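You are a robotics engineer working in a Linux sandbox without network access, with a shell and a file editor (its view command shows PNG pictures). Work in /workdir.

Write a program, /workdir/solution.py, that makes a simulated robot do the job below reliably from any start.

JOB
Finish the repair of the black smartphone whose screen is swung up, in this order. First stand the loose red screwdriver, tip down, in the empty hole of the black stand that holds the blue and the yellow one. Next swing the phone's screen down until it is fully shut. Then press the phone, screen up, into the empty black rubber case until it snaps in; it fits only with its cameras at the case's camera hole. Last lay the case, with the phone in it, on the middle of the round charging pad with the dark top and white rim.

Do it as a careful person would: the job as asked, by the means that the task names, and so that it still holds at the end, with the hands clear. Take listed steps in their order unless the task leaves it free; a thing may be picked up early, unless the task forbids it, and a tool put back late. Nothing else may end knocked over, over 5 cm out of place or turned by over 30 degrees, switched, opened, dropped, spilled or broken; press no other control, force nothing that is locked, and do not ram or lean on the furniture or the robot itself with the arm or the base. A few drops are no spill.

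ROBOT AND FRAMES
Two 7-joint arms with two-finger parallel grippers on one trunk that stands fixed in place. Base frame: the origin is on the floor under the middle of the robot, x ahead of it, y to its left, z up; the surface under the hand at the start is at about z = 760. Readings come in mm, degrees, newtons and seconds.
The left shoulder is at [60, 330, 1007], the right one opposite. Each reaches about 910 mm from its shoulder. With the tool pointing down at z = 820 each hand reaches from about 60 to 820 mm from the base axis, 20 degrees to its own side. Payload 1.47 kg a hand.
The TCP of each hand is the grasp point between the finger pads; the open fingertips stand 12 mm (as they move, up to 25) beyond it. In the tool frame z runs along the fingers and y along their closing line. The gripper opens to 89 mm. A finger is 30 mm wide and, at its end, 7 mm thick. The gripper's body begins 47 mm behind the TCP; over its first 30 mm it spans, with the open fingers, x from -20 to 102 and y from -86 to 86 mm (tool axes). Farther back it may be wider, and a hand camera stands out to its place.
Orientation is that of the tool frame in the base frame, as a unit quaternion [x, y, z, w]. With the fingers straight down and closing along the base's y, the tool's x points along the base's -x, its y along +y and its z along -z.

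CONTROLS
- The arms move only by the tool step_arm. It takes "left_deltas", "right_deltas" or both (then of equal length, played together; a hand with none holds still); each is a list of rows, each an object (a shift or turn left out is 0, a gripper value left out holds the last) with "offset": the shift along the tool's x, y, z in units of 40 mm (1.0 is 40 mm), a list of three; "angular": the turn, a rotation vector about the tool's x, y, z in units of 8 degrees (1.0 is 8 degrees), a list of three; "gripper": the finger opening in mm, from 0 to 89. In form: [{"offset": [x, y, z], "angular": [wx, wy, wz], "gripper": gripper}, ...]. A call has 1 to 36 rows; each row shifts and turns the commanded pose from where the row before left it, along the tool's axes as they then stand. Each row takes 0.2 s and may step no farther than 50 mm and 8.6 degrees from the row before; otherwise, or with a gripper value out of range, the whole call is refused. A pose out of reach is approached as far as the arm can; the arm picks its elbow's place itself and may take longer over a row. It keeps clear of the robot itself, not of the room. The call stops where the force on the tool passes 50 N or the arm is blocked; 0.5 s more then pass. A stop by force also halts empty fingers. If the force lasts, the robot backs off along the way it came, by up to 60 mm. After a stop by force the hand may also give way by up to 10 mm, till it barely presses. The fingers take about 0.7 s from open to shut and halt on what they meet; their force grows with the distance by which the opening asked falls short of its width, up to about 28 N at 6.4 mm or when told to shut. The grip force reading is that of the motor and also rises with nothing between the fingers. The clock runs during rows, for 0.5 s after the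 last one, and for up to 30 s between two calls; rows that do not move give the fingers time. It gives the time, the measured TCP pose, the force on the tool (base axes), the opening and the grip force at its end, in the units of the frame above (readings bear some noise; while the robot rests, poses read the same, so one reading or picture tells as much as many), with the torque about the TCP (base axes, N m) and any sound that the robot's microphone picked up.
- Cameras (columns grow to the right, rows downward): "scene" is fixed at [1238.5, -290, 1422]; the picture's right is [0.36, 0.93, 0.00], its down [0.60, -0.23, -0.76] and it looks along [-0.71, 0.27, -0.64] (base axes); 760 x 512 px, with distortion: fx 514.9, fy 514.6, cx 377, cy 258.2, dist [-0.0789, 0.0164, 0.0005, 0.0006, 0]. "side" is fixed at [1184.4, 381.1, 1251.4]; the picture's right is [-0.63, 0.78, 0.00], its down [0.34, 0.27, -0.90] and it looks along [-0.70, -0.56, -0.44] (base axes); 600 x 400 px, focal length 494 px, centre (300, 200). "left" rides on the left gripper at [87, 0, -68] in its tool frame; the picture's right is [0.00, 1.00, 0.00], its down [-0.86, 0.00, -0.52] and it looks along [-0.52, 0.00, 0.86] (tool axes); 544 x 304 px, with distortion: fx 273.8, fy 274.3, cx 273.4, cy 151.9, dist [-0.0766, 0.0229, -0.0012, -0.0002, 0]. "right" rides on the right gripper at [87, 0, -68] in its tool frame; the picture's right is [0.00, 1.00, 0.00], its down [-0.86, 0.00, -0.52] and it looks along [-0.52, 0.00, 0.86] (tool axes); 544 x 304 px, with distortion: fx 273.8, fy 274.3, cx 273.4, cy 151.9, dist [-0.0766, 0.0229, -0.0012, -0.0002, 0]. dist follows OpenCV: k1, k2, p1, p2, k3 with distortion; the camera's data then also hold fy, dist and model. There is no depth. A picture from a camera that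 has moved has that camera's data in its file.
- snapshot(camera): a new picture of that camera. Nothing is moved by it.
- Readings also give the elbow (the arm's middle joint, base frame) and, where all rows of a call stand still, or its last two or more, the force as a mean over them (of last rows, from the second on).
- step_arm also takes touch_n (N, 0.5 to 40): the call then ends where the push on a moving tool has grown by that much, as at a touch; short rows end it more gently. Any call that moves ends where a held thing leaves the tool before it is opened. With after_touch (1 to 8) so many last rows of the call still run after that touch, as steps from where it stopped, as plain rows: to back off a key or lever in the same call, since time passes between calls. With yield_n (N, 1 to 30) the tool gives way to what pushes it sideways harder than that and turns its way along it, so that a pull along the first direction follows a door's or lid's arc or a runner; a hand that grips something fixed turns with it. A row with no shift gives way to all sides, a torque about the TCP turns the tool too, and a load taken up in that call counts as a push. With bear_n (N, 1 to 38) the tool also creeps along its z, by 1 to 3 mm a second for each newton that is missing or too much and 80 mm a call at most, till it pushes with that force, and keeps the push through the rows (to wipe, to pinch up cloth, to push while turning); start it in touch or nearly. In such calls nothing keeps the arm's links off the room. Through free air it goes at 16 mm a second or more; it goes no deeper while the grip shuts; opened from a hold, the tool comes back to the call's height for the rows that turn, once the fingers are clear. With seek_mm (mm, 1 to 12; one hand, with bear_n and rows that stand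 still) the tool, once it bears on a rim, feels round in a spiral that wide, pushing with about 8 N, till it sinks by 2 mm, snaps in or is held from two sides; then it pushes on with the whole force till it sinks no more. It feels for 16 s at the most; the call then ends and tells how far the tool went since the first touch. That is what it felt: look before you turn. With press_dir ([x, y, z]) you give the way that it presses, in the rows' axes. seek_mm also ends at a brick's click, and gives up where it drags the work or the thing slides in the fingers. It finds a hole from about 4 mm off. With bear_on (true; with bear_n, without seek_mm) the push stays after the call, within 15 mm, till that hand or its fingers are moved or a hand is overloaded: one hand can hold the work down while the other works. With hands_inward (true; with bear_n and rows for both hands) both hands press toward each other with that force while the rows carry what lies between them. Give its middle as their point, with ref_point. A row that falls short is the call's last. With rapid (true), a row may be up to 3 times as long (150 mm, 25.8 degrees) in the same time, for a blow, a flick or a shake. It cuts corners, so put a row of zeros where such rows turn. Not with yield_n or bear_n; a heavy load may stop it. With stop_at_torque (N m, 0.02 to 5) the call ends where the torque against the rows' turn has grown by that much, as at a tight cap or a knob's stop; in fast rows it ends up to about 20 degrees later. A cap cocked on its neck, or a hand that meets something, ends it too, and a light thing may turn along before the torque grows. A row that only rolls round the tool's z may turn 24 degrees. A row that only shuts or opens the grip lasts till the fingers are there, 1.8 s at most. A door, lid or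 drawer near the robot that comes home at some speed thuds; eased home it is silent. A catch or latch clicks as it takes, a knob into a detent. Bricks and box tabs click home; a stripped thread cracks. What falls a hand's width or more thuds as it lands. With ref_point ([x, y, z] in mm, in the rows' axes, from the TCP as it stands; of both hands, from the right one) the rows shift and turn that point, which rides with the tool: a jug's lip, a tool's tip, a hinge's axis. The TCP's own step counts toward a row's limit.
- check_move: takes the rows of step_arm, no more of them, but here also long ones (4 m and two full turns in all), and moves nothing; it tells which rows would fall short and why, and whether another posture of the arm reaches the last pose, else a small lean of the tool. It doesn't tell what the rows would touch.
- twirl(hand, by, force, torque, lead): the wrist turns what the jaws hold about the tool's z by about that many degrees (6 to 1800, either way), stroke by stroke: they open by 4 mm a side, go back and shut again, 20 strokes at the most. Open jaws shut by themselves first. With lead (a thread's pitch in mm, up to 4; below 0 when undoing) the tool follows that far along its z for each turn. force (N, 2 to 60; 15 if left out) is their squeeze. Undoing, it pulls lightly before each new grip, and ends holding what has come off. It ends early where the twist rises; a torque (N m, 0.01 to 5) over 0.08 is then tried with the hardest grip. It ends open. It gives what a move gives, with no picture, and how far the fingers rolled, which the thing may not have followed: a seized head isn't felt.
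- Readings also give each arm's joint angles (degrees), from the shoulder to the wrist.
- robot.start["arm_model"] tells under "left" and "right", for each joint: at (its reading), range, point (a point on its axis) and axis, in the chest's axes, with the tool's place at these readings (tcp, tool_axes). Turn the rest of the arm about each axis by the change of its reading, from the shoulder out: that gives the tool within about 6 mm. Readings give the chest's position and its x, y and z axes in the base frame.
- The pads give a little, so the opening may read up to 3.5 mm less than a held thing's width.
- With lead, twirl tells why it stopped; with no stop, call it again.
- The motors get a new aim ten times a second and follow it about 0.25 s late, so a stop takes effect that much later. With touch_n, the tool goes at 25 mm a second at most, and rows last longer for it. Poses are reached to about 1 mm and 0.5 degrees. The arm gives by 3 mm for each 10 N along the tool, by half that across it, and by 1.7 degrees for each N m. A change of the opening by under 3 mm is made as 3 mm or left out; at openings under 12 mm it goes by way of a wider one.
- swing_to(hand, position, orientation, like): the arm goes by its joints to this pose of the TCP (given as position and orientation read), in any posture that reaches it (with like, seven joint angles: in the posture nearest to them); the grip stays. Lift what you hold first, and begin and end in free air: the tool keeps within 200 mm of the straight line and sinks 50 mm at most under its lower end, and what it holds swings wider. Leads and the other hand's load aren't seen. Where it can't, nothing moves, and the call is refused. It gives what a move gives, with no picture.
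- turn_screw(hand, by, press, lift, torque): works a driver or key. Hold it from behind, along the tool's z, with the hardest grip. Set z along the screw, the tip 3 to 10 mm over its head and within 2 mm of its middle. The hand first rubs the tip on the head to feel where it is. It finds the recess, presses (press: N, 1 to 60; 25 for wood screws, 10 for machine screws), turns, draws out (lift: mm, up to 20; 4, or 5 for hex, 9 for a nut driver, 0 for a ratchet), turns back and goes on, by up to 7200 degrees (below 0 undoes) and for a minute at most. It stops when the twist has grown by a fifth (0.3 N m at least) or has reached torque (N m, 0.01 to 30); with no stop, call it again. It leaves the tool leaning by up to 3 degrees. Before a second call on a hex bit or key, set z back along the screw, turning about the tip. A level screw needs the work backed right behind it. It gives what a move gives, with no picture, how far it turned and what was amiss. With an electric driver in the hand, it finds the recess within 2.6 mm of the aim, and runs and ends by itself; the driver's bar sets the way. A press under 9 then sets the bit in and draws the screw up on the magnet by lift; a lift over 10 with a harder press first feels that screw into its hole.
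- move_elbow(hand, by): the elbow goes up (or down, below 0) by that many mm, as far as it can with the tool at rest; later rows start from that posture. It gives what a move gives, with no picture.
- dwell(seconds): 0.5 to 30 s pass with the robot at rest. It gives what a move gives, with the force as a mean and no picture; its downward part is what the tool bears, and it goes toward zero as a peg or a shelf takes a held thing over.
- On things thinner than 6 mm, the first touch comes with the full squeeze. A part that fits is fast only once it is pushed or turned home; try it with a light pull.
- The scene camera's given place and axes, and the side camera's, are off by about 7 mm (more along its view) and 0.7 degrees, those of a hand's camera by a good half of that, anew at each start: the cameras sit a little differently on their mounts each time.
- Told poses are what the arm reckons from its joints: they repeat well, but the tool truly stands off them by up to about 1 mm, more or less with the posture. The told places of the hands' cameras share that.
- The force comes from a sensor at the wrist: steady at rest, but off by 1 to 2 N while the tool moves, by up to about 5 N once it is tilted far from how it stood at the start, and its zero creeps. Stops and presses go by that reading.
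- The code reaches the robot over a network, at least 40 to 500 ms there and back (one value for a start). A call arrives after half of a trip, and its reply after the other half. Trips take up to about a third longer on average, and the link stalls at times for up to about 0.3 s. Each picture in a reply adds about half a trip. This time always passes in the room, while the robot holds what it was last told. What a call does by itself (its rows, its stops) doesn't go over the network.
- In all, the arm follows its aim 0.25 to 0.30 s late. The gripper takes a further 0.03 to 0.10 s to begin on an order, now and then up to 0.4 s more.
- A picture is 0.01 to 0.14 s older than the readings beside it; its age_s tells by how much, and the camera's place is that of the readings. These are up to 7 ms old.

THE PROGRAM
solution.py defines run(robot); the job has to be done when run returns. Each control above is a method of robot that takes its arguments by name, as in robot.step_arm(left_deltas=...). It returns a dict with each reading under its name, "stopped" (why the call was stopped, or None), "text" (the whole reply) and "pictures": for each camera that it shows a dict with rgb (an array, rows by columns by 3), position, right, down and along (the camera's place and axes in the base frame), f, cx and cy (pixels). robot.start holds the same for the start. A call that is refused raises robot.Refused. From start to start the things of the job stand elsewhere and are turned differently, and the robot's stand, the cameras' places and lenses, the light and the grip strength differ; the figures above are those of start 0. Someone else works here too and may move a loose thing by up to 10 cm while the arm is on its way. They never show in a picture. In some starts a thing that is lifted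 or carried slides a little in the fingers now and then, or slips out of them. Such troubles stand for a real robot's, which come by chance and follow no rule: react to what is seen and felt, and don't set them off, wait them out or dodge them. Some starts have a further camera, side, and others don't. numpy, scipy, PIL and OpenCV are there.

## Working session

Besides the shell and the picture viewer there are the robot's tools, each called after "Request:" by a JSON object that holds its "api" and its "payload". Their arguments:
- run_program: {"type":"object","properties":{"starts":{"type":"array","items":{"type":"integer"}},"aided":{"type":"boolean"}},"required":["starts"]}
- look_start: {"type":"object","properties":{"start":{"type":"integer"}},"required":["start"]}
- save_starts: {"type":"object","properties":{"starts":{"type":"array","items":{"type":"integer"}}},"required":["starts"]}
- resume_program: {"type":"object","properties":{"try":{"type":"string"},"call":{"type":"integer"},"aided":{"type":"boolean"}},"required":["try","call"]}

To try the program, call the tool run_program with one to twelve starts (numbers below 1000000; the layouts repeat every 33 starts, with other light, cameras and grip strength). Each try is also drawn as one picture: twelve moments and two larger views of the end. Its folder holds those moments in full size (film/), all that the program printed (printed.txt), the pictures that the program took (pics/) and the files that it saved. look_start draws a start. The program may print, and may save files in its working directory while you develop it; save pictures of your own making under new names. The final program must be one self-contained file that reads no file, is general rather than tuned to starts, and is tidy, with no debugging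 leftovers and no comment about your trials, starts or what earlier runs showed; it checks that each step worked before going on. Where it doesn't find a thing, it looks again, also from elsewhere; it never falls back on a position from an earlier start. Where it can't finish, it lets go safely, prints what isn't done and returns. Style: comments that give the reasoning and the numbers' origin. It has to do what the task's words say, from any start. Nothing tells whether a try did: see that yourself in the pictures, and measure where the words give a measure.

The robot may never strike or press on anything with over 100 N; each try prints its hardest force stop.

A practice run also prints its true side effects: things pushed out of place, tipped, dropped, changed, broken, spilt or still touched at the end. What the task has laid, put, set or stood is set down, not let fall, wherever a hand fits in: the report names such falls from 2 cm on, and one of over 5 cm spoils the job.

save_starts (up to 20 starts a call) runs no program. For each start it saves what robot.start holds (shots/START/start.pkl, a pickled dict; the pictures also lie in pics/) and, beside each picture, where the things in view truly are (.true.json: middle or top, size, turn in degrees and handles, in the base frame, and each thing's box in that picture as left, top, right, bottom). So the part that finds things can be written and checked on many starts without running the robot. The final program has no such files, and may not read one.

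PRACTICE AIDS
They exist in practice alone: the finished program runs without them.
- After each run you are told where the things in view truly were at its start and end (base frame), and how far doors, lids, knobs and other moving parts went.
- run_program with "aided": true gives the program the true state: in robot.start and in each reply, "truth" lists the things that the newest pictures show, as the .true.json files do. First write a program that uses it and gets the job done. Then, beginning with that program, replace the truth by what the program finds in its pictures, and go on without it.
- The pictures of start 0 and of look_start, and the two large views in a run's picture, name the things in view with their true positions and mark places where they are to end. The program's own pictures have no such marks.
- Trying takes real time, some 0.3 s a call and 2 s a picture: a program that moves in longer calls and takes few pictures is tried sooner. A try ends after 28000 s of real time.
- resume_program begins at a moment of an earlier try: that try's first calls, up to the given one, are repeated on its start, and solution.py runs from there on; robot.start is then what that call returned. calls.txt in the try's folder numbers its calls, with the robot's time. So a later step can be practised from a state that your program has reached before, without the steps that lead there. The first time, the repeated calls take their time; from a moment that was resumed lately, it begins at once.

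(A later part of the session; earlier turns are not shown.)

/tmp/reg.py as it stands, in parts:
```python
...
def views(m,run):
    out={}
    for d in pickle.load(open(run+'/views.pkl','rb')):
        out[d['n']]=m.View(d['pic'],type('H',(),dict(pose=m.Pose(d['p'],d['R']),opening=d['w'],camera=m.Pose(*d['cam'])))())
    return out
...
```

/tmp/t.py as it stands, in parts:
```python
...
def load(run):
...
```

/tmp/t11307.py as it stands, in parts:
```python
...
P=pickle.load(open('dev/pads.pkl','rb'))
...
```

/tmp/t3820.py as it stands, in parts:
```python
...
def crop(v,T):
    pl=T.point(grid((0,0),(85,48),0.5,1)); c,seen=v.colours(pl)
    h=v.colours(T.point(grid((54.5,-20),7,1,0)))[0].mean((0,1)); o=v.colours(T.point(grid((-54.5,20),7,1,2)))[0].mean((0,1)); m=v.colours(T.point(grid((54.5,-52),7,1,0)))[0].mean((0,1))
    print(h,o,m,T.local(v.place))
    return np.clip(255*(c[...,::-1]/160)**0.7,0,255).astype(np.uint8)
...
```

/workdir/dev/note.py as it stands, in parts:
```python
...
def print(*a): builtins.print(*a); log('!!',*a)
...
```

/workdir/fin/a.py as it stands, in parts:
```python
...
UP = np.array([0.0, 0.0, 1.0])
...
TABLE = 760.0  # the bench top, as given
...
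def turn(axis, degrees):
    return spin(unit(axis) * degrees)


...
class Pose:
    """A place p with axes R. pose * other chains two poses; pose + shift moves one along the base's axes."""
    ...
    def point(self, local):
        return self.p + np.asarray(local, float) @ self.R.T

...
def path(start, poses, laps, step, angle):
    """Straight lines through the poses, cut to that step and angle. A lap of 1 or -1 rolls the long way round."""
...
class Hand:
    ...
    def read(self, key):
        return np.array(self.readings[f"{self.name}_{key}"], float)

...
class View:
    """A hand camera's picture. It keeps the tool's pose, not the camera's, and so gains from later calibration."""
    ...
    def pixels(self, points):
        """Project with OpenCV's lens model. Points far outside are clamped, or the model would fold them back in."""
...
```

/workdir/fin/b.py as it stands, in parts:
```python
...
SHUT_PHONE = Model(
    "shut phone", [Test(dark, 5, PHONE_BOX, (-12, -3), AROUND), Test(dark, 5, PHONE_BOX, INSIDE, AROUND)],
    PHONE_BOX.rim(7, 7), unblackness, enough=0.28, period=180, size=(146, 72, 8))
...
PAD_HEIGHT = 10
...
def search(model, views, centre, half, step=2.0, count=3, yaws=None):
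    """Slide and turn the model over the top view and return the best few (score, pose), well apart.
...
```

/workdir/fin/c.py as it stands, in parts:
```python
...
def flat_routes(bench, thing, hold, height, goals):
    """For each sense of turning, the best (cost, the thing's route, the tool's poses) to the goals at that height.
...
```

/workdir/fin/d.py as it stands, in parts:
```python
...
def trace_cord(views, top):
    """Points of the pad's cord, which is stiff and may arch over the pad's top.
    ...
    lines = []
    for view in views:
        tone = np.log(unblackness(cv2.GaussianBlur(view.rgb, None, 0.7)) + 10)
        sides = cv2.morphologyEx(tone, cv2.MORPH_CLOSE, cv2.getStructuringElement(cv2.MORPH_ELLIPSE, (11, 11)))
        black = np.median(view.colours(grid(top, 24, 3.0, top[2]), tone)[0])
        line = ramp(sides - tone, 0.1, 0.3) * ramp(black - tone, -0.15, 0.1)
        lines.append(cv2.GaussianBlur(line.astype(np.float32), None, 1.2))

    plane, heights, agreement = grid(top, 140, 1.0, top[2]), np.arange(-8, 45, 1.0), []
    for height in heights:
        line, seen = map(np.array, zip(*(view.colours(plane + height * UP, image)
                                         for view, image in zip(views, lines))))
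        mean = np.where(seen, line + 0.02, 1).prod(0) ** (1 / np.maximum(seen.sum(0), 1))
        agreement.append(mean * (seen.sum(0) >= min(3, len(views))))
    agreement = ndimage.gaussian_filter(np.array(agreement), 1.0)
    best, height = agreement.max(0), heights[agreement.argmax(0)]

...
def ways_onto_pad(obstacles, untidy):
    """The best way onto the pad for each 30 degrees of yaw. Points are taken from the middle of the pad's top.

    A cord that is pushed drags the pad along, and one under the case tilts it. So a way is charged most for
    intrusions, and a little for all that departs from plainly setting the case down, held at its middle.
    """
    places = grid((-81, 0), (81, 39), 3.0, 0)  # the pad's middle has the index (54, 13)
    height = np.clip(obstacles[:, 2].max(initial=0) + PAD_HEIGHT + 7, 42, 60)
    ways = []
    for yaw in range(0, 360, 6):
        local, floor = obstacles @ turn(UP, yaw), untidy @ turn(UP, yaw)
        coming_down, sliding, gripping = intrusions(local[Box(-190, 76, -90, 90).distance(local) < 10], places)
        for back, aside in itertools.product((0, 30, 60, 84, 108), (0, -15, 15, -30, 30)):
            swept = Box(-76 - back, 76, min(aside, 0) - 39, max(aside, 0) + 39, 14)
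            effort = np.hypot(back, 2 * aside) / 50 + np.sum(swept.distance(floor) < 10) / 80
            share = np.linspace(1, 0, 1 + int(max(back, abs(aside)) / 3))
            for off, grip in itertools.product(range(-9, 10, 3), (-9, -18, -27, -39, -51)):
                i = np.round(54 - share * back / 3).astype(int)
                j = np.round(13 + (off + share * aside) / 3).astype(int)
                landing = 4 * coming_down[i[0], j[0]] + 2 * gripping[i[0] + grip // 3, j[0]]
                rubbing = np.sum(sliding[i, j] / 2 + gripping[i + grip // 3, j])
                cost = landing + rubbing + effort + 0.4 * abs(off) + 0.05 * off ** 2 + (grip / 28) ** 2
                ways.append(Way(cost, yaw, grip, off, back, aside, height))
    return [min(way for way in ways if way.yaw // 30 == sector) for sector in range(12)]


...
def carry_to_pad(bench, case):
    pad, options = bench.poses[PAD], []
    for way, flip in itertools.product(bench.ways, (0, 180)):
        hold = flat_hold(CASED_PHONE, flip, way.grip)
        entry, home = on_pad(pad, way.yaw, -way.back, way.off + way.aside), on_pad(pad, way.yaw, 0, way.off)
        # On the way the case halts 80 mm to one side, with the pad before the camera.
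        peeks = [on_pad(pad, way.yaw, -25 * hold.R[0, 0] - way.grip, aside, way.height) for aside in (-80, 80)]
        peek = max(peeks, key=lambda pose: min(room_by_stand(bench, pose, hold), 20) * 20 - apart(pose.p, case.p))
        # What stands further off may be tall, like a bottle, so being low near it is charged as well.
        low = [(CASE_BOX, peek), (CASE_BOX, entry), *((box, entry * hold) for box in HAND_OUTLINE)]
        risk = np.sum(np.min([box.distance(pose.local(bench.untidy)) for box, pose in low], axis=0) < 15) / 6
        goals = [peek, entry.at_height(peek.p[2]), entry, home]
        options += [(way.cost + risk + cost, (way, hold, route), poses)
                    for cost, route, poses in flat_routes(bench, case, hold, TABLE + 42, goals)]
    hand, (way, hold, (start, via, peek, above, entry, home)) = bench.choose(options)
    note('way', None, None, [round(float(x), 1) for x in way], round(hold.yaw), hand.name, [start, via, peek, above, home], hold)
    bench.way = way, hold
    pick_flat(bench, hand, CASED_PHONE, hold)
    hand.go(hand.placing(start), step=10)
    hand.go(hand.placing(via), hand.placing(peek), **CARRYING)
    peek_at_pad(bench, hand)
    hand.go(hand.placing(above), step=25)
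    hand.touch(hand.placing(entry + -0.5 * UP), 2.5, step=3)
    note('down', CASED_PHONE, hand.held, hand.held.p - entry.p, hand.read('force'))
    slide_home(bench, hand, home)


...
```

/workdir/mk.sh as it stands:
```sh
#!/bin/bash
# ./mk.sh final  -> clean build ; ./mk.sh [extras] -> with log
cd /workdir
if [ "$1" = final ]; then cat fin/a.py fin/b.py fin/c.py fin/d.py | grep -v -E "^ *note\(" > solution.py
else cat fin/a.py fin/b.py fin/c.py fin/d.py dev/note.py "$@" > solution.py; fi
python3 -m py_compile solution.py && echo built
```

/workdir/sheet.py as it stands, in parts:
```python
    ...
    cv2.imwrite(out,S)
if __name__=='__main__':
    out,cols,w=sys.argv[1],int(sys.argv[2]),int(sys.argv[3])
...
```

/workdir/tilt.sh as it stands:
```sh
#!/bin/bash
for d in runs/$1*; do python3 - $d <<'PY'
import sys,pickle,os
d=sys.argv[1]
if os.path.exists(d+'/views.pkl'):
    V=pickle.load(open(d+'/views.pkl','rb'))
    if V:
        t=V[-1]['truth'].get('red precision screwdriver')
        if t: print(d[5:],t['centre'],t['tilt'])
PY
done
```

```bash
cd /workdir && ./tilt.sh 076 2>/dev/null; grep -n -E "pad|!!|STOP|heard|way" runs/076_start320/log.txt | cut -c1-210 | head -50
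```

```text
076_start310 [440.0, -146.0, 819.0] 3
076_start311 [440.0, -147.0, 819.0] 6
076_start312 [459.0, -42.0, 819.0] 6
076_start313 [405.0, -173.0, 818.0] 12
076_start314 [409.0, 212.0, 819.0] 7
076_start315 [409.0, 213.0, 819.0] 7
076_start316 [366.0, -210.0, 818.0] 11
076_start317 [475.0, -182.0, 819.0] 4
076_start318 [407.0, -178.0, 819.0] 0
076_start319 [445.0, -144.0, 818.0] 13
076_start320 [439.0, -141.0, 819.0] 1
076_start321 [442.0, -140.0, 819.0] 6
32:t112 #42 !! Trying to stand the red screwdriver in its hole: the red screwdriver is not where it was.
47:t193 #74 !! Trying to stand the red screwdriver in its hole: the left arm's move ended early (out of reach).
75:t335 #135    heard click
91:t389 #161    STOP stopped in row 7 (left hand): the held thing left the tool; the commanded pose is now the measured o
92:t389 #161 !! Trying to press the phone into its case: the shut phone slipped out of the fingers.
100:t438 #191    STOP stopped in row 5 (right hand): the held thing left the tool; the commanded pose is now the measured 
101:t438 #191 !! Trying to press the phone into its case: the shut phone slipped out of the fingers.
124:t569 #282    heard snap
127:t570 #283 guess charging pad [ 610.  -207.5  760. ] yaw 0.0 ERR [-1.  -0.5 -7. ] 0.0 tilt None/0 0.7 0.67
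128:t570 #283 guess charging pad [730. 340. 760.] yaw 0.0 ERR [119. 547.  -7.] 0.0 tilt None/0 0.28 0.07
129:t570 #283 guess charging pad [ 625.  -322.5  760. ] yaw 0.0 ERR [  14.  -115.5   -7. ] 0.0 tilt None/0 0.18 0.02
130:t570 #283 guess charging pad [710. 245. 760.] yaw 0.0 ERR [ 99. 452.  -7.] 0.0 tilt None/0 0.17 0.0
131:t570 #283 guess charging pad [765.  187.5 760. ] yaw 0.0 ERR [154.  394.5  -7. ] 0.0 tilt None/0 0.17 0.03
132:t570 #283 guess charging pad [717.5  60.  760. ] yaw 0.0 ERR [106.5 267.   -7. ] 0.0 tilt None/0 0.16 0.04
133:t570 #283 guess charging pad [ 582.5 -130.   760. ] yaw 0.0 ERR [-28.5  77.   -7. ] 0.0 tilt None/0 0.15 0.02
134:t570 #283 guess charging pad [780. 595. 760.] yaw 0.0 ERR [169. 802.  -7.] 0.0 tilt None/0 0.15 0.01
135:t583 #290 recognise charging pad [ 610.9 -207.5  760. ] yaw 0.0 ERR [-0.1 -0.5 -7. ] 0.0 tilt None/-0 2 0.62
138:t613 #303 way  [2.4, 210.0, -9.0, 0.0, 84.0, 0.0, 48.0] 0 right bottle 49.35 76.41
141:t625 #313 peek charging pad [ 610.7 -207.4  760. ] yaw 0.0 ERR [17.7  7.6 -7. ] 0.0 tilt None/-0 0.18 [-0.2  0.1  0. ]
142:t625 #313 !! Trying to lay the case on the charging pad: the pad is not where it was.
143:t641 #321 recognise charging pad [ 593.6 -215.2  760. ] yaw 0.0 ERR [ 0.6 -0.2 -7. ] 0.0 tilt None/-0 2 0.64
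146:t668 #334 way  [2.5, 210.0, -9.0, 0.0, 84.0, 0.0, 48.0] 180 right bottle 68.14 23.38
150:t697 #353 peek charging pad [ 596.9 -214.8  760. ] yaw 0.0 ERR [59.9 86.2 89. ] 0.0 tilt None/-0 0.05 [ 3.2  0.2 -0. ]
151:t697 #353 !! Trying to lay the case on the charging pad: the pad is not where it was.
152:t704 #355    STOP stopped in row 5 (right hand): the held thing left the tool; the commanded pose is now the measured 
153:t714 #362 recognise charging pad [ 652.5 -327.4  760. ] yaw 0.0 ERR [120.5 -32.4  90. ] 0.0 tilt None/-0 2 0.01
154:t720 #366 recognise charging pad [ 649.3 -304.4  760. ] yaw -0.0 ERR [117.3  -9.4  90. ] -0.0 tilt None/-0 2 0.02
155:t753 #389 guess charging pad [ 633.6 -310.   760. ] yaw 0.0 ERR [101.6 -15.   90. ] 0.0 tilt None/0 0.21 0.01
156:t753 #389 guess charging pad [616.1 -55.  760. ] yaw 0.0 ERR [ 84.1 240.   90. ] 0.0 tilt None/0 0.16 0.02
157:t753 #389 guess charging pad [521.1 -90.  760. ] yaw 0.0 ERR [-10.9 205.   90. ] 0.0 tilt None/0 0.13 0.02
158:t753 #389 guess charging pad [ 556.1 -335.   760. ] yaw 0.0 ERR [ 24.1 -40.   90. ] 0.0 tilt None/0 0.11 0.01
159:t753 #389 guess charging pad [686.1 -42.5 760. ] yaw 0.0 ERR [154.1 252.5  90. ] 0.0 tilt None/0 0.09 0.01
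160:t753 #389 guess charging pad [458.6 -32.5 760. ] yaw 0.0 ERR [-73.4 262.5  90. ] 0.0 tilt None/0 0.09 0.0
161:t753 #389 guess charging pad [ 676.1 -380.   760. ] yaw 0.0 ERR [144.1 -85.   90. ] 0.0 tilt None/0 0.09 0.01
162:t753 #389 guess charging pad [ 551.1 -162.5  760. ] yaw 0.0 ERR [ 19.1 132.5  90. ] 0.0 tilt None/0 0.08 0.0
163:t793 #411 guess charging pad [ 631.1 -307.5  760. ] yaw 0.0 ERR [ 99.1 -12.5  90. ] 0.0 tilt None/0 0.17 0.01
164:t793 #411 guess charging pad [521.1 -90.  760. ] yaw 0.0 ERR [-10.9 205.   90. ] 0.0 tilt None/0 0.15 0.02
165:t793 #411 guess charging pad [616.1 -57.5 760. ] yaw 0.0 ERR [ 84.1 237.5  90. ] 0.0 tilt None/0 0.14 0.02
166:t793 #411 guess charging pad [ 578.6 -135.   760. ] yaw 0.0 ERR [ 46.6 160.   90. ] 0.0 tilt None/0 0.1 0.01
167:t793 #411 guess charging pad [461.1 -32.5 760. ] yaw 0.0 ERR [-70.9 262.5  90. ] 0.0 tilt None/0 0.1 0.01
168:t793 #411 guess charging pad [ 698.6 -357.5  760. ] yaw 0.0 ERR [166.6 -62.5  90. ] 0.0 tilt None/0 0.1 0.0
169:t793 #411 guess charging pad [698.6 -15.  760. ] yaw 0.0 ERR [166.6 280.   90. ] 0.0 tilt None/0 0.09 0.01
170:t793 #411 guess charging pad [ 506.1 -270.   760. ] yaw 0.0 ERR [-25.9  25.   90. ] 0.0 tilt None/0 0.09 0.0
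171:t793 #411 !! Trying to lay the case on the charging pad: the charging pad is nowhere to be seen.
172:t800 #415 recognise charging pad [ 651.6 -321.4  760. ] yaw 0.0 ERR [119.6 -26.4  90. ] 0.0 tilt None/-0 2 0.01
173:t806 #419 recognise charging pad [ 622.3 -329.8  760. ] yaw -0.0 ERR [ 90.3 -34.8  90. ] -0.0 tilt None/-0 2 0.02
174:t839 #442 guess charging pad [ 623.6 -325.   760. ] yaw 0.0 ERR [ 91.6 -30.   90. ] 0.0 tilt None/0 0.18 0.01
175:t839 #442 guess charging pad [616.1 -55.  760. ] yaw 0.0 ERR [ 84.1 240.   90. ] 0.0 tilt None/0 0.14 0.01
176:t839 #442 guess charging pad [518.6 -90.  760. ] yaw 0.0 ERR [-13.4 205.   90. ] 0.0 tilt None/0 0.14 0.01
177:t839 #442 guess charging pad [ 531.1 -345.   760. ] yaw 0.0 ERR [ -0.9 -50.   90. ] 0.0 tilt None/0 0.12 0.0
```

View /workdir/runs/076_start320/film.png

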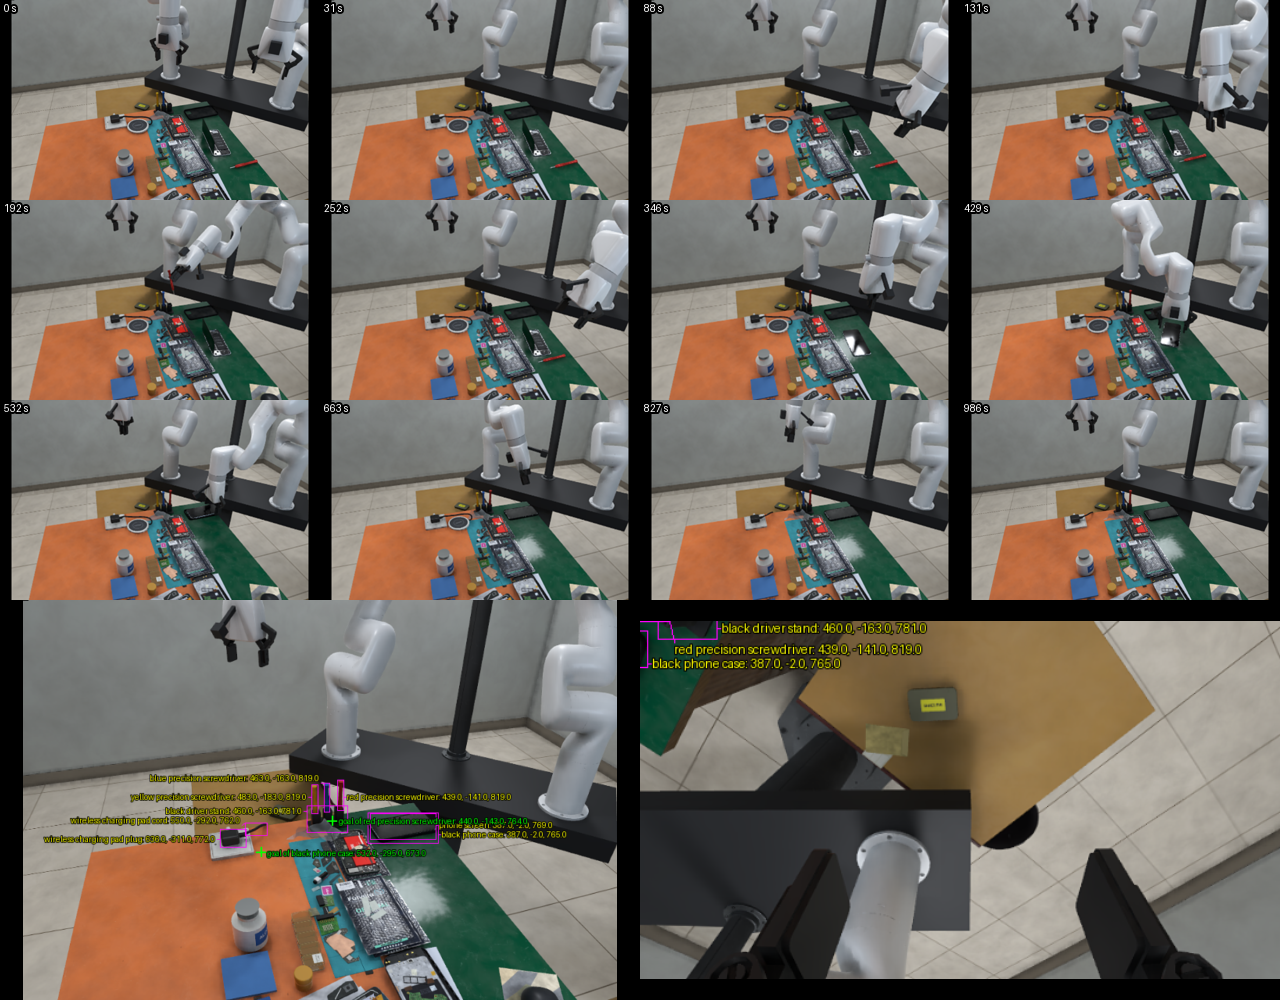

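```bash
cd /workdir && python3 - <<'EOF'
import pickle,numpy as np
V=pickle.load(open('runs/076_start320/views.pkl','rb'))
calls={int(l.split()[0]):float(l.split()[1]) for l in open('runs/076_start320/calls.txt')}
last=None
for v in V:
    t=v['truth'].get('charging pad')
    if not t: continue
    s=(tuple(t.get('top') or t.get('centre')),t['yaw'],t.get('tilt'))
    if s!=last or 286<v['n']<335: print(v['n'],calls.get(v['n']),v['hand'],v['p'].round(),v['load'],s)
    last=s
EOF
sed -n 135,152p runs/076_start320/log.txt | cut -c1-200; sed -n 296,336p runs/076_start320/calls.txt | tr '\n' ';'
```

```text
2 2.2 left [ 310.  330. 1060.] None ((611.0, -207.0, 770.0), 134.0, None)
288 579.5 right [ 612. -210.  955.] None ((611.0, -207.0, 770.0), 134.0, None)
290 583.5 right [ 611. -204.  955.] None ((611.0, -207.0, 770.0), 134.0, None)
292 586.5 right [ 558. -160.  955.] None ((611.0, -207.0, 770.0), 134.0, None)
294 589.8 right [ 680. -192.  955.] None ((611.0, -207.0, 770.0), 134.0, None)
296 593.2 right [ 584. -274.  954.] None ((611.0, -207.0, 770.0), 134.0, None)
298 600.8 right [383.  -7. 955.] None ((611.0, -207.0, 770.0), 134.0, None)
300 605.7 right [379.  -3. 954.] None ((611.0, -207.0, 770.0), 134.0, None)
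305 614.1 right [375.  -1. 848.] None ((611.0, -207.0, 770.0), 134.0, None)
307 615.3 right [376.  -0. 799.] None ((611.0, -207.0, 770.0), 134.0, None)
313 625.5 right [ 674. -263.  827.] phone in its case ((593.0, -215.0, 770.0), 148.0, None)
319 636.8 right [ 614. -211.  956.] None ((593.0, -215.0, 770.0), 148.0, None)
321 640.8 right [ 612. -204.  955.] None ((593.0, -215.0, 770.0), 148.0, None)
323 642.8 right [ 541. -166.  955.] None ((593.0, -215.0, 770.0), 148.0, None)
325 646.1 right [ 664. -200.  955.] None ((593.0, -215.0, 770.0), 148.0, None)
327 649.5 right [ 566. -281.  955.] None ((593.0, -215.0, 770.0), 148.0, None)
329 658.1 right [386.  -7. 955.] None ((593.0, -215.0, 770.0), 148.0, None)
331 663.0 right [381.  -2. 955.] None ((593.0, -215.0, 770.0), 148.0, None)
353 697.2 right [ 613. -296.  825.] phone in its case ((537.0, -301.0, 674.0), -152.0, None)
360 710.1 right [ 595. -212.  955.] None ((532.0, -295.0, 673.0), -142.0, None)
t583 #290 recognise charging pad [ 610.9 -207.5  760. ] yaw 0.0 ERR [-0.1 -0.5 -7. ] 0.0 tilt None/-0 2 0.62
t606 #300 recognise phone in its case [382.3  -7.  760. ] yaw -43.6 ERR [ 0.3 -0.  -2. ] 0.4 tilt 0/-0 2 0.59
t606 #300 choose  right 11.14
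t613 #303 way  [2.4, 210.0, -9.0, 0.0, 84.0, 0.0, 48.0] 0 right bottle 49.35 76.41
t614 #305 close_in phone in its case [381.5  -6.9 760. ] yaw -43.8 ERR [-0.5  0.1 -2. ] 0.2 tilt 0/-0 0.96
t615 #307 close_in phone in its case [381.2  -5.8 760. ] yaw -43.7 ERR [-0.8  1.1 -2. ] 0.3 tilt 0/-0 0.95
t625 #313 peek charging pad [ 610.7 -207.4  760. ] yaw 0.0 ERR [17.7  7.6 -7. ] 0.0 tilt None/-0 0.18 [-0.2  0.1  0. ]
t625 #313 !! Trying to lay the case on the charging pad: the pad is not where it was.
t641 #321 recognise charging pad [ 593.6 -215.2  760. ] yaw 0.0 ERR [ 0.6 -0.2 -7. ] 0.0 tilt None/-0 2 0.64
t663 #331 recognise phone in its case [382.7  -6.2 760. ] yaw -44.1 ERR [ 0.7 -0.2 -2. ] -0.1 tilt 0/-0 2 0.55
t663 #331 choose  right 9.07
t668 #334 way  [2.5, 210.0, -9.0, 0.0, 84.0, 0.0, 48.0] 180 right bottle 68.14 23.38
t669 #336 close_in phone in its case [383.2  -6.1 760. ] yaw -44.2 ERR [ 1.2 -0.1 -2. ] -0.2 tilt 0/0 0.98
t686 #345 felt phone in its case [383.2  -6.1 759.8] yaw -44.2 ERR [ 1.2 -0.1 -2.2] -0.2 tilt 0/0 tilt 0.35 seen 760.0 0.0
t687 #347 close_in phone in its case [383.3  -5.7 760. ] yaw -44.2 ERR [ 1.3  0.3 -2. ] -0.2 tilt 0/0 0.97
t697 #353 peek charging pad [ 596.9 -214.8  760. ] yaw 0.0 ERR [59.9 86.2 89. ] 0.0 tilt None/-0 0.05 [ 3.2  0.2 -0. ]
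t697 #353 !! Trying to lay the case on the charging pad: the pad is not where it was.
t704 #355    STOP stopped in row 5 (right hand): the held thing left the tool; the commanded pose is now the measured 
296 593.2 s snapshot;297 600.6 s swing_to;298 600.8 s snapshot;299 605.5 s swing_to;300 605.7 s snapshot;301 611.7 s swing_to;302 611.8 s check_move;303 613.1 s step_arm;304 613.9 s step_arm;305 614.1 s snapshot;306 615.2 s step_arm;307 615.3 s snapshot;308 616.3 s step_arm;309 618.3 s step_arm;310 619.9 s step_arm;311 621.6 s step_arm;312 625.4 s step_arm;313 625.5 s snapshot;314 630.7 s step_arm;315 632.8 s step_arm;316 633.8 s step_arm;317 635.3 s step_arm;318 636.6 s swing_to;319 636.8 s snapshot;320 640.6 s swing_to;321 640.8 s snapshot;322 642.6 s swing_to;323 642.8 s snapshot;324 646.0 s swing_to;325 646.1 s snapshot;326 649.3 s swing_to;327 649.5 s snapshot;328 658.0 s swing_to;329 658.1 s snapshot;330 662.9 s swing_to;331 663.0 s snapshot;332 666.5 s swing_to;333 666.6 s check_move;334 667.9 s step_arm;335 669.3 s step_arm;336 669.4 s snapshot;
```

```bash
cd /workdir && ls runs/076_start320/film && python3 - <<'EOF'
import pickle,numpy as np,glob
from PIL import Image,ImageDraw
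V=pickle.load(open('runs/076_start320/views.pkl','rb'))
ims=[]
for v in V:
    if v['n'] in (294,313,325,327,329,331,353,360):
        im=Image.fromarray(np.asarray(v['pic']['rgb']).astype('uint8')); ImageDraw.Draw(im).text((5,5),str(v['n']),fill='yellow'); ims.append(im)
for f in sorted(glob.glob('runs/076_start320/film/*'))[8:10]:
    im=Image.open(f).convert('RGB'); w,h=im.size; ims.append(im.crop((int(w*.15),int(h*.4),int(w*.15)+272,int(h*.4)+152)).resize((544,304),Image.LANCZOS))
S=Image.new('RGB',(544*3,304*4))
for i,im in enumerate(ims): S.paste(im,(544*(i%3),304*(i//3)))
S.save('v/p320.png')
EOF
```

```text
00_0s.png
01_31s.png
02_88s.png
03_131s.png
04_192s.png
05_252s.png
06_346s.png
07_429s.png
08_532s.png
09_663s.png
10_827s.png
11_986s.png
```

View /workdir/v/p320.png

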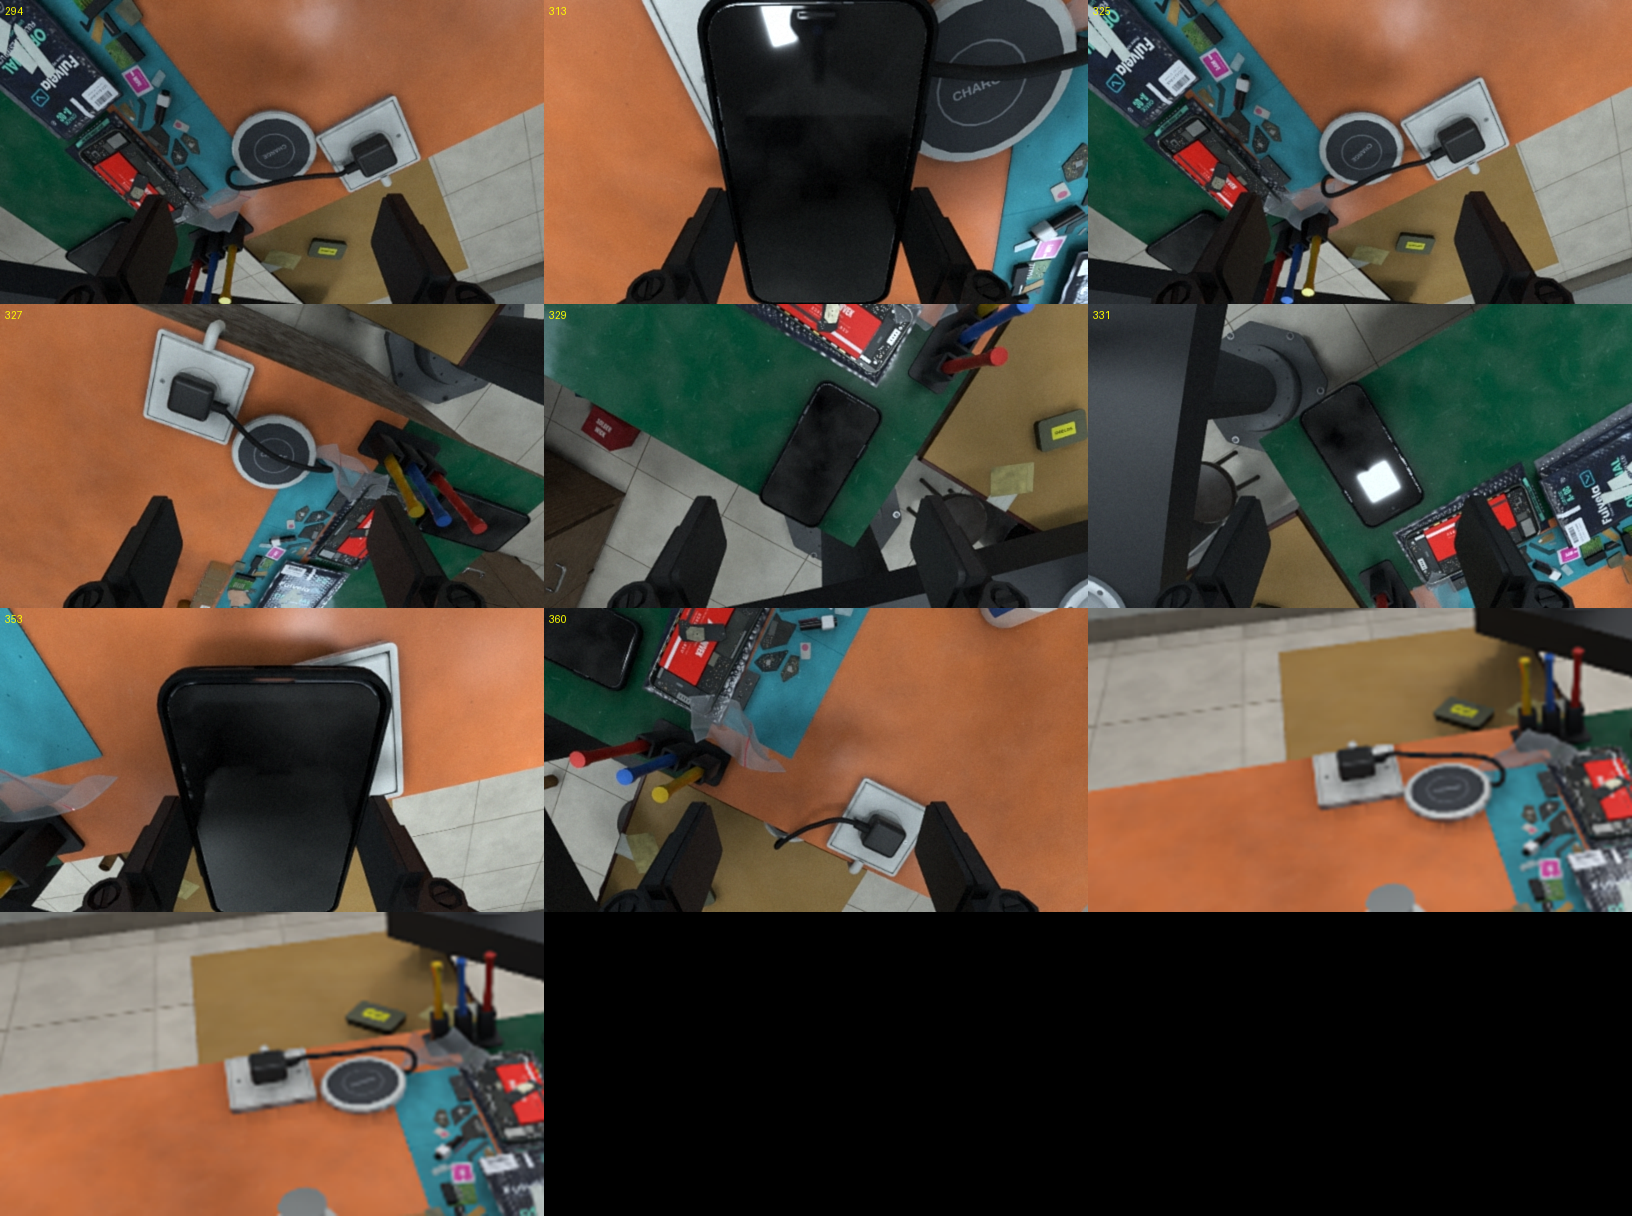

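```bash
cd /workdir && python3 - <<'EOF'
import json,glob,re
rows={}
for f in glob.glob('shots/*/**/*.true.json',recursive=True)+glob.glob('pics/**/*.true.json',recursive=True):
    d=json.load(open(f)); L=d if isinstance(d,list) else d.get('things') or d.get('truth') or list(d.values())[0]
    n=int(re.search(r'shots/(\d+)',f).group(1)) if 'shots' in f else None
    for t in L:
        if isinstance(t,dict) and 'cord' in t.get('name','') and 'pad' in t['name'] and n is not None: rows[n%33]=t
for k in sorted(rows):
    t=rows[k]; print(k,{a:t[a] for a in t if a in('centre','size','top','tilt')},end=' | ')
EOF
echo; grep -h " way " runs/076_*/log.txt | cut -c1-110
```

```text
0 {'centre': [632.0, -247.0, 782.0]} | 2 {'centre': [621.0, -255.0, 783.0]} | 3 {'centre': [619.0, 211.0, 791.0]} | 4 {'centre': [552.0, -253.0, 783.0]} | 11 {'centre': [579.0, -231.0, 785.0]} | 12 {'centre': [595.0, -213.0, 782.0]} | 16 {'centre': [563.0, -246.0, 781.0]} | 18 {'centre': [571.0, 266.0, 791.0]} | 23 {'centre': [590.0, -215.0, 790.0]} | 25 {'centre': [606.0, -209.0, 785.0]} | 27 {'centre': [601.0, -210.0, 781.0]} | 30 {'centre': [617.0, -255.0, 782.0]} | 
t317 #156 way  [24.1, 258.0, -51.0, -6.0, 30.0, -30.0, 42.0] 0 right bottle 119.72 74.12
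t313 #146 way  [4.2, 246.0, -27.0, 0.0, 30.0, -15.0, 43.0] 0 right bottle 100.95 71.29
t349 #187 way  [12.6, 294.0, -51.0, 3.0, 30.0, 30.0, 58.0] 0 left bottle 63.24 23.19
t598 #280 way  [7.2, 258.0, -27.0, 3.0, 0.0, 15.0, 42.0] 0 right bottle 93.3 63.48
t281 #141 way  [12.0, 300.0, -51.0, 6.0, 0.0, 30.0, 56.0] 0 left bottle 77.7 39.39
t325 #153 way  [2.5, 246.0, -18.0, 0.0, 84.0, 0.0, 60.0] 0 left bottle 62.5 80.5
t360 #176 way  [2.4, 192.0, -9.0, 0.0, 60.0, 15.0, 42.0] 180 right bottle 52.52 12.19
t378 #157 way  [19.5, 252.0, -51.0, -9.0, 0.0, -30.0, 42.0] 0 right bottle 114.48 71.96
t416 #176 way  [19.5, 252.0, -51.0, -9.0, 0.0, -30.0, 42.0] 0 right bottle 114.48 71.96
t411 #169 way  [21.9, 252.0, -51.0, -9.0, 0.0, -30.0, 42.0] 0 right bottle 114.46 71.84
t605 #268 way  [1.0, 18.0, -9.0, 0.0, 0.0, 0.0, 42.0] 0 right bottle 97.82 70.82
t613 #303 way  [2.4, 210.0, -9.0, 0.0, 84.0, 0.0, 48.0] 0 right bottle 49.35 76.41
t668 #334 way  [2.5, 210.0, -9.0, 0.0, 84.0, 0.0, 48.0] 180 right bottle 68.14 23.38
t322 #156 way  [16.1, 252.0, -51.0, -6.0, 0.0, -30.0, 42.0] 0 right bottle 112.55 70.01
```

```bash
cd /workdir && ls dev; cat > dev/cord320.py <<'EOF'
import pickle,sys,types,numpy as np
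sys.path.insert(0,'/workdir')
src=''.join(open('/workdir/fin/%s.py'%x).read() for x in 'abcd').replace('np.arange(-8, 45, 1.0)','np.arange(-8, TOPH, 1.0)')
G={'note':lambda *a:None,'TOPH':45}; exec(src,G); globals().update({k:v for k,v in G.items() if not k.startswith('__')})
np.set_printoptions(precision=1,suppress=True,linewidth=200)
def mk(v):
    h=types.SimpleNamespace(pose=Pose(v['p'],v['R']),opening=v['w'],camera=Pose(*v['cam']))
    return View(v['pic'],h)
if __name__=='__main__':
    V=pickle.load(open('/workdir/runs/076_start320/views.pkl','rb'))
    for ns,top in (((288,290,292,294,296),(611,-207.4,770)),((319,321,323,325,327),(593.6,-215.2,770))):
        views=[mk(v) for v in V if v['n'] in ns]; top=np.array(top,float)
        for H in (45,75):
            G['TOPH']=H; c=trace_cord(views,top); c=c[np.argsort(c[:,0])]
            print(H,len(c),(c[::max(len(c)//14,1)]-[0,0,760]).round().astype(int).tolist())
EOF
python3 dev/cord320.py
```

```text
c1.py
c2.py
c3.py
cal2.py
cal3.py
calset.py
com.py
e1.py
e2.py
e3.py
e4.py
e5.py
kin0.py
ld.py
ld2.py
lib0.py
lint.py
note.py
pads.pkl
padset.py
show.sh
t1.py
t2.py
t3.py
t4.py
t5.py
t6.py
t7.py
t_kin.py
vis0.py
x_cal.py
x_chk.py
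x_drop.py
x_first.py
x_icon.py
x_off.py
x_probe.py
x_rel.py
x_rel2.py
x_rel3.py
x_rel4.py
x_set.py
x_slide.py
x_slip.py
x_snap.py
x_survey.py
x_unreach.py
x_wig.py
45 307 [[502, -105, 9], [510, -102, 15], [517, -97, 14], [521, -102, 23], [538, -102, 12], [550, -91, 11], [560, -84, 13], [576, -185, 37], [586, -204, 39], [595, -223, 36], [603, -244, 35], [609, -270, 33], [615, -287, 23], [627, -295, 22], [649, -303, 27]]
75 324 [[485, -169, 53], [505, -109, 14], [513, -103, 19], [519, -99, 18], [525, -94, 20], [545, -97, 13], [558, -86, 13], [573, -177, 35], [585, -197, 40], [595, -223, 36], [604, -252, 33], [610, -277, 30], [620, -296, 15], [633, -290, 26], [657, -314, 26]]
45 299 [[501, -104, 9], [510, -111, 24], [513, -106, 23], [519, -95, 15], [541, -181, 21], [544, -99, 13], [548, -92, 10], [553, -89, 11], [561, -204, 39], [569, -213, 40], [586, -231, 39], [597, -250, 36], [606, -272, 32], [614, -287, 24], [644, -298, 28]]
75 299 [[501, -104, 9], [510, -111, 24], [513, -106, 23], [519, -95, 15], [541, -181, 21], [544, -99, 13], [548, -92, 10], [553, -89, 11], [561, -204, 39], [569, -213, 40], [586, -231, 39], [597, -250, 36], [606, -272, 32], [614, -287, 24], [644, -298, 28]]
```

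```bash
cd /workdir && python3 - <<'EOF'
s=open('fin/d.py').read()
old="    height = np.clip(obstacles[:, 2].max(initial=0) + PAD_HEIGHT + 7, 42, 60)\n"
new="""    # The carry may cross the cord: 20 mm allow for its thickness, the tracing's error and a case that droops.
    height = np.clip(obstacles[:, 2].max(initial=0) + PAD_HEIGHT + 20, 42, 68)
"""
assert old in s; s=s.replace(old,new)
old="flat_routes(bench, case, hold, TABLE + 42, goals)"
assert old in s; s=s.replace(old,"flat_routes(bench, case, hold, peek.p[2], goals)")
open('fin/d.py','w').write(s)
EOF
./mk.sh; awk '/heard click/{f=1} f' runs/076_start319/log.txt | grep -v -E "guess|posture" | cut -c1-170 | head -48
```

```text
built
t226 #80    heard click
t226 #80 pressed  8.7 ['click'] [-0.5  0.8  0.7]
t249 #87 recognise case [366.9 -10.1 760. ] yaw -76.7 ERR [-0.1  0.9 -2. ] 0.3 tilt 0/-0 2 0.4
t266 #93 recognise shut phone [542.3 118.1 760. ] yaw 37.1 ERR [ 0.3  0.1 -0. ] 0.1 tilt 0/-0 2 0.92
t266 #93 choose  left 3.25
t277 #98 close_in shut phone [541.9 117.5 760. ] yaw 37.0 ERR [-0.1 -0.5 -0. ] -0.0 tilt 0/-0 1.0
t279 #100 close_in shut phone [542.2 117.7 760. ] yaw 37.3 ERR [ 0.2 -0.3 -0. ] 0.3 tilt 0/-0 0.99
t285 #104 watch shut phone [541.2 117.4 760. ] yaw 37.0 ERR [-0.8  0.4 -0. ] 0.0 tilt 0/-0 0.66 [-1.   0.2 -0. ]
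t295 #109 peek case [367.  -10.7 760. ] yaw -76.7 ERR [ 0.   0.3 -2. ] 0.3 tilt 0/-0 1.0 [ 0.6  0.  -0. ] -0.0
t295 #110 watch shut phone [338.2 -41.8 789.8] yaw -76.3 ERR [ 3.2 -8.8 -0.2] -0.3 tilt 0/-0 0.57 [10.3  0.4 -0. ]
t306 #116 rise shut phone [366.9 -10.7 770.5] yaw -76.6 ERR [ 2.9 -9.7  0.5] -0.6 tilt 0/0 [-0.1 -0.1 10.5]
t310 #120 peek case [366.7 -10.5 760. ] yaw -76.6 ERR [-0.3  0.5 -2. ] 0.4 tilt 0/0 1.0 [-0.2 -0.3 -0. ] 0.12
t310 #121 watch shut phone [327.8   0.3 789.7] yaw -76.5 ERR [-4.2 22.3 -0.3] 0.5 tilt 0/0 0.49 [-32.3   0.1  -0. ]
t322 #128 rise shut phone [366.8 -11.5 770. ] yaw -76.5 ERR [-4.2 21.6  0. ] 0.5 tilt 0/0 [ 0.2 -0.9 10. ]
t330 #133 top shut phone [366.7 -10.5 760. ] yaw -76.6 ERR [ -4.3  22.5 -10. ] 0.4 tilt 1/0 0 18.33 ['click']
t334 #135 top shut phone [366.7 -10.5 760. ] yaw -76.6 ERR [ -4.3  22.5 -10. ] 0.4 tilt 1/0 40 18.63 ['click']
t339 #137 top shut phone [366.7 -10.5 760. ] yaw -76.6 ERR [ -4.3  22.5 -10. ] -0.6 tilt 8/0 -40 16.53 ['click']
t349 #142 nudge  [np.float64(18.633333333333326), np.float64(16.533333333333417)] 71.6
t358 #147 top shut phone [366.7 -10.5 760. ] yaw -76.6 ERR [-6.3 23.5 -7. ] 0.4 tilt 4/0 0 14.43 ['click']
t362 #149 top shut phone [366.7 -10.5 760. ] yaw -76.6 ERR [-6.3 23.5 -7. ] 0.4 tilt 4/0 40 17.53 ['click']
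t367 #151 top shut phone [366.7 -10.5 760. ] yaw -76.6 ERR [-6.3 23.5 -7. ] 0.4 tilt 4/0 -40 11.53 ['click']
t376 #156 nudge  [np.float64(17.533333333333417), np.float64(11.533333333333417)] 69.9
t386 #162 top shut phone [366.7 -10.5 760. ] yaw -76.6 ERR [-4.3 19.5 -6. ] 0.4 tilt 4/0 0 14.63 ['click']
t390 #164 top shut phone [366.7 -10.5 760. ] yaw -76.6 ERR [-4.3 19.5 -6. ] 0.4 tilt 4/0 40 17.73 ['click']
t395 #166 top shut phone [366.7 -10.5 760. ] yaw -76.6 ERR [-4.3 19.5 -6. ] 0.4 tilt 4/0 -40 12.03 ['click']
t404 #171 nudge  [np.float64(17.73333333333335), np.float64(12.033333333333417)] 69.9
t414 #177 top shut phone [366.7 -10.5 760. ] yaw -76.6 ERR [-2.3 13.5 -6. ] 0.4 tilt 4/0 0 15.23 ['click']
t418 #179 top shut phone [366.7 -10.5 760. ] yaw -76.6 ERR [-2.3 13.5 -6. ] 0.4 tilt 4/0 40 18.03 ['click']
t424 #181 top shut phone [366.7 -10.5 760. ] yaw -76.6 ERR [-2.3 13.5 -6. ] 0.4 tilt 4/0 -40 12.33 ['click']
t434 #186 nudge  [np.float64(18.033333333333417), np.float64(12.333333333333371)] 69.9
t439 #189 !! Trying to press the phone into its case: the phone doesn't snap in.
t451 #195 recognise shut phone [ 407.8 -126.3  759.1] yaw -45.2 ERR [  39.6 -106.6   -6.9] 31.8 tilt 4/-2 2 0.16
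t451 #195 refit case [365.8  -9.4 760. ] yaw -77.0 ERR [-0.2 -0.4 -2. ] 0.0 tilt 0/0 0.78
t451 #195 choose  right -12.76
t468 #201 top shut phone [365.8  -9.4 760. ] yaw -77.0 ERR [-2.2 10.6 -6. ] 0.0 tilt 4/0 0 14.73 ['click']
t472 #203 top shut phone [365.8  -9.4 760. ] yaw -77.0 ERR [-2.2 10.6 -6. ] 0.0 tilt 4/0 40 17.53 ['click']
t476 #205 top shut phone [365.8  -9.4 760. ] yaw -77.0 ERR [-2.2 10.6 -6. ] 0.0 tilt 4/0 -40 12.03 ['click']
t486 #210 nudge  [np.float64(17.533610369518556), np.float64(12.034973234890003)] 69.9
t496 #216 top shut phone [365.8  -9.4 760. ] yaw -77.0 ERR [-1.2  6.6 -6. ] 0.0 tilt 4/0 0 14.63 ['click']
t500 #218 top shut phone [365.8  -9.4 760. ] yaw -77.0 ERR [-1.2  6.6 -6. ] 0.0 tilt 4/0 40 17.53 ['click']
t505 #220 top shut phone [365.8  -9.4 760. ] yaw -77.0 ERR [-1.2  6.6 -6. ] 0.0 tilt 4/0 -40 12.23 ['click']
t514 #225 nudge  [np.float64(17.533610369518556), np.float64(12.234973234889935)] 69.9
t516 #226    STOP stopped in row 2 (right hand): the held thing left the tool; the commanded pose is now the measured 
t526 #232 top shut phone [365.8  -9.4 760. ] yaw -77.0 ERR [-0.2  5.6 -6. ] 0.0 tilt 4/0 0 15.03 ['click']
t530 #234 top shut phone [365.8  -9.4 760. ] yaw -77.0 ERR [-0.2  5.6 -6. ] 0.0 tilt 4/0 40 17.43 ['click']
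t535 #236 top shut phone [365.8  -9.4 760. ] yaw -77.0 ERR [-0.2  5.6 -6. ] 0.0 tilt 4/0 -40 12.43 ['click']
t544 #241 nudge  [np.float64(17.433610369518533), np.float64(12.43497323488998)] 69.9
t556 #248    heard snap
```

```bash
cd /workdir && cat > dev/w319.py <<'EOF'
from cord320 import *
from PIL import Image,ImageDraw
V=pickle.load(open('/workdir/runs/076_start319/views.pkl','rb'))
ims=[]
for v in V:
    if v['n'] in (104,107,110,118,121,109):
        view=mk(v); im=Image.fromarray(view.rgb.astype('uint8')); d=ImageDraw.Draw(im); d.text((5,5),str(v['n']),fill='yellow')
        t=v['truth']['black smartphone']; P=Pose(np.array(t['centre'])-[0,0,3],turn(UP,t['yaw']+180))
        for x,y in view.pixels(P.point(np.c_[SHUT_PHONE.outline[::3,:3]])): d.point((x,y),fill='lime')
        ims.append(im)
S=Image.new('RGB',(544*3,304*2))
for i,im in enumerate(ims): S.paste(im,(544*(i%3),304*(i//3)))
S.save('/workdir/v/w319.png')
EOF
cd dev && python3 w319.py; cd ..; grep -h "watch shut" runs/076_*/log.txt | cut -c1-140 | awk '{$1="";$2="";$3="";$4="";$5="";print}' | sed 's/.*ERR//' | awk 'NR%1==0' | grep -v -E "^ *\[ *-?[01]\.[0-9]* +-?[01]\.[0-9]* "
```

```text
 [ 2. -0.9 0.5] 0.2 tilt 0/-0 0.93 [ 0. -2.9 -0. ]
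 [ 2.2 -0.1 -0.2] -0.4 tilt 0/0 0.89 [ 0.1 -0.2 0. ]
 [ 0. 2. -0.] 0.1 tilt 0/0 0.66 [ 0.7 -0.1 -0. ]
 [2.7 0.7 0.2] -1.3 tilt 0/-0 0.74 [ 0.6 -0. -0. ]
 [-2.1 -0.6 -0. ] 0.6 tilt 0/-0 0.58 [ 0. 0.9 -0. ]
 [ 3.2 -8.8 -0.2] -0.3 tilt 0/-0 0.57 [10.3 0.4 -0. ]
 [-4.2 22.3 -0.3] 0.5 tilt 0/0 0.49 [-32.3 0.1 -0. ]
 [ 3.2 -4.2 -0.2] 0.7 tilt 0/-0 0.63 [ 5.9 0.7 -0. ]
 [ 7.2 -7. 0.1] 0.4 tilt 0/0 0.42 [ 4.3 -0. -0. ]
```

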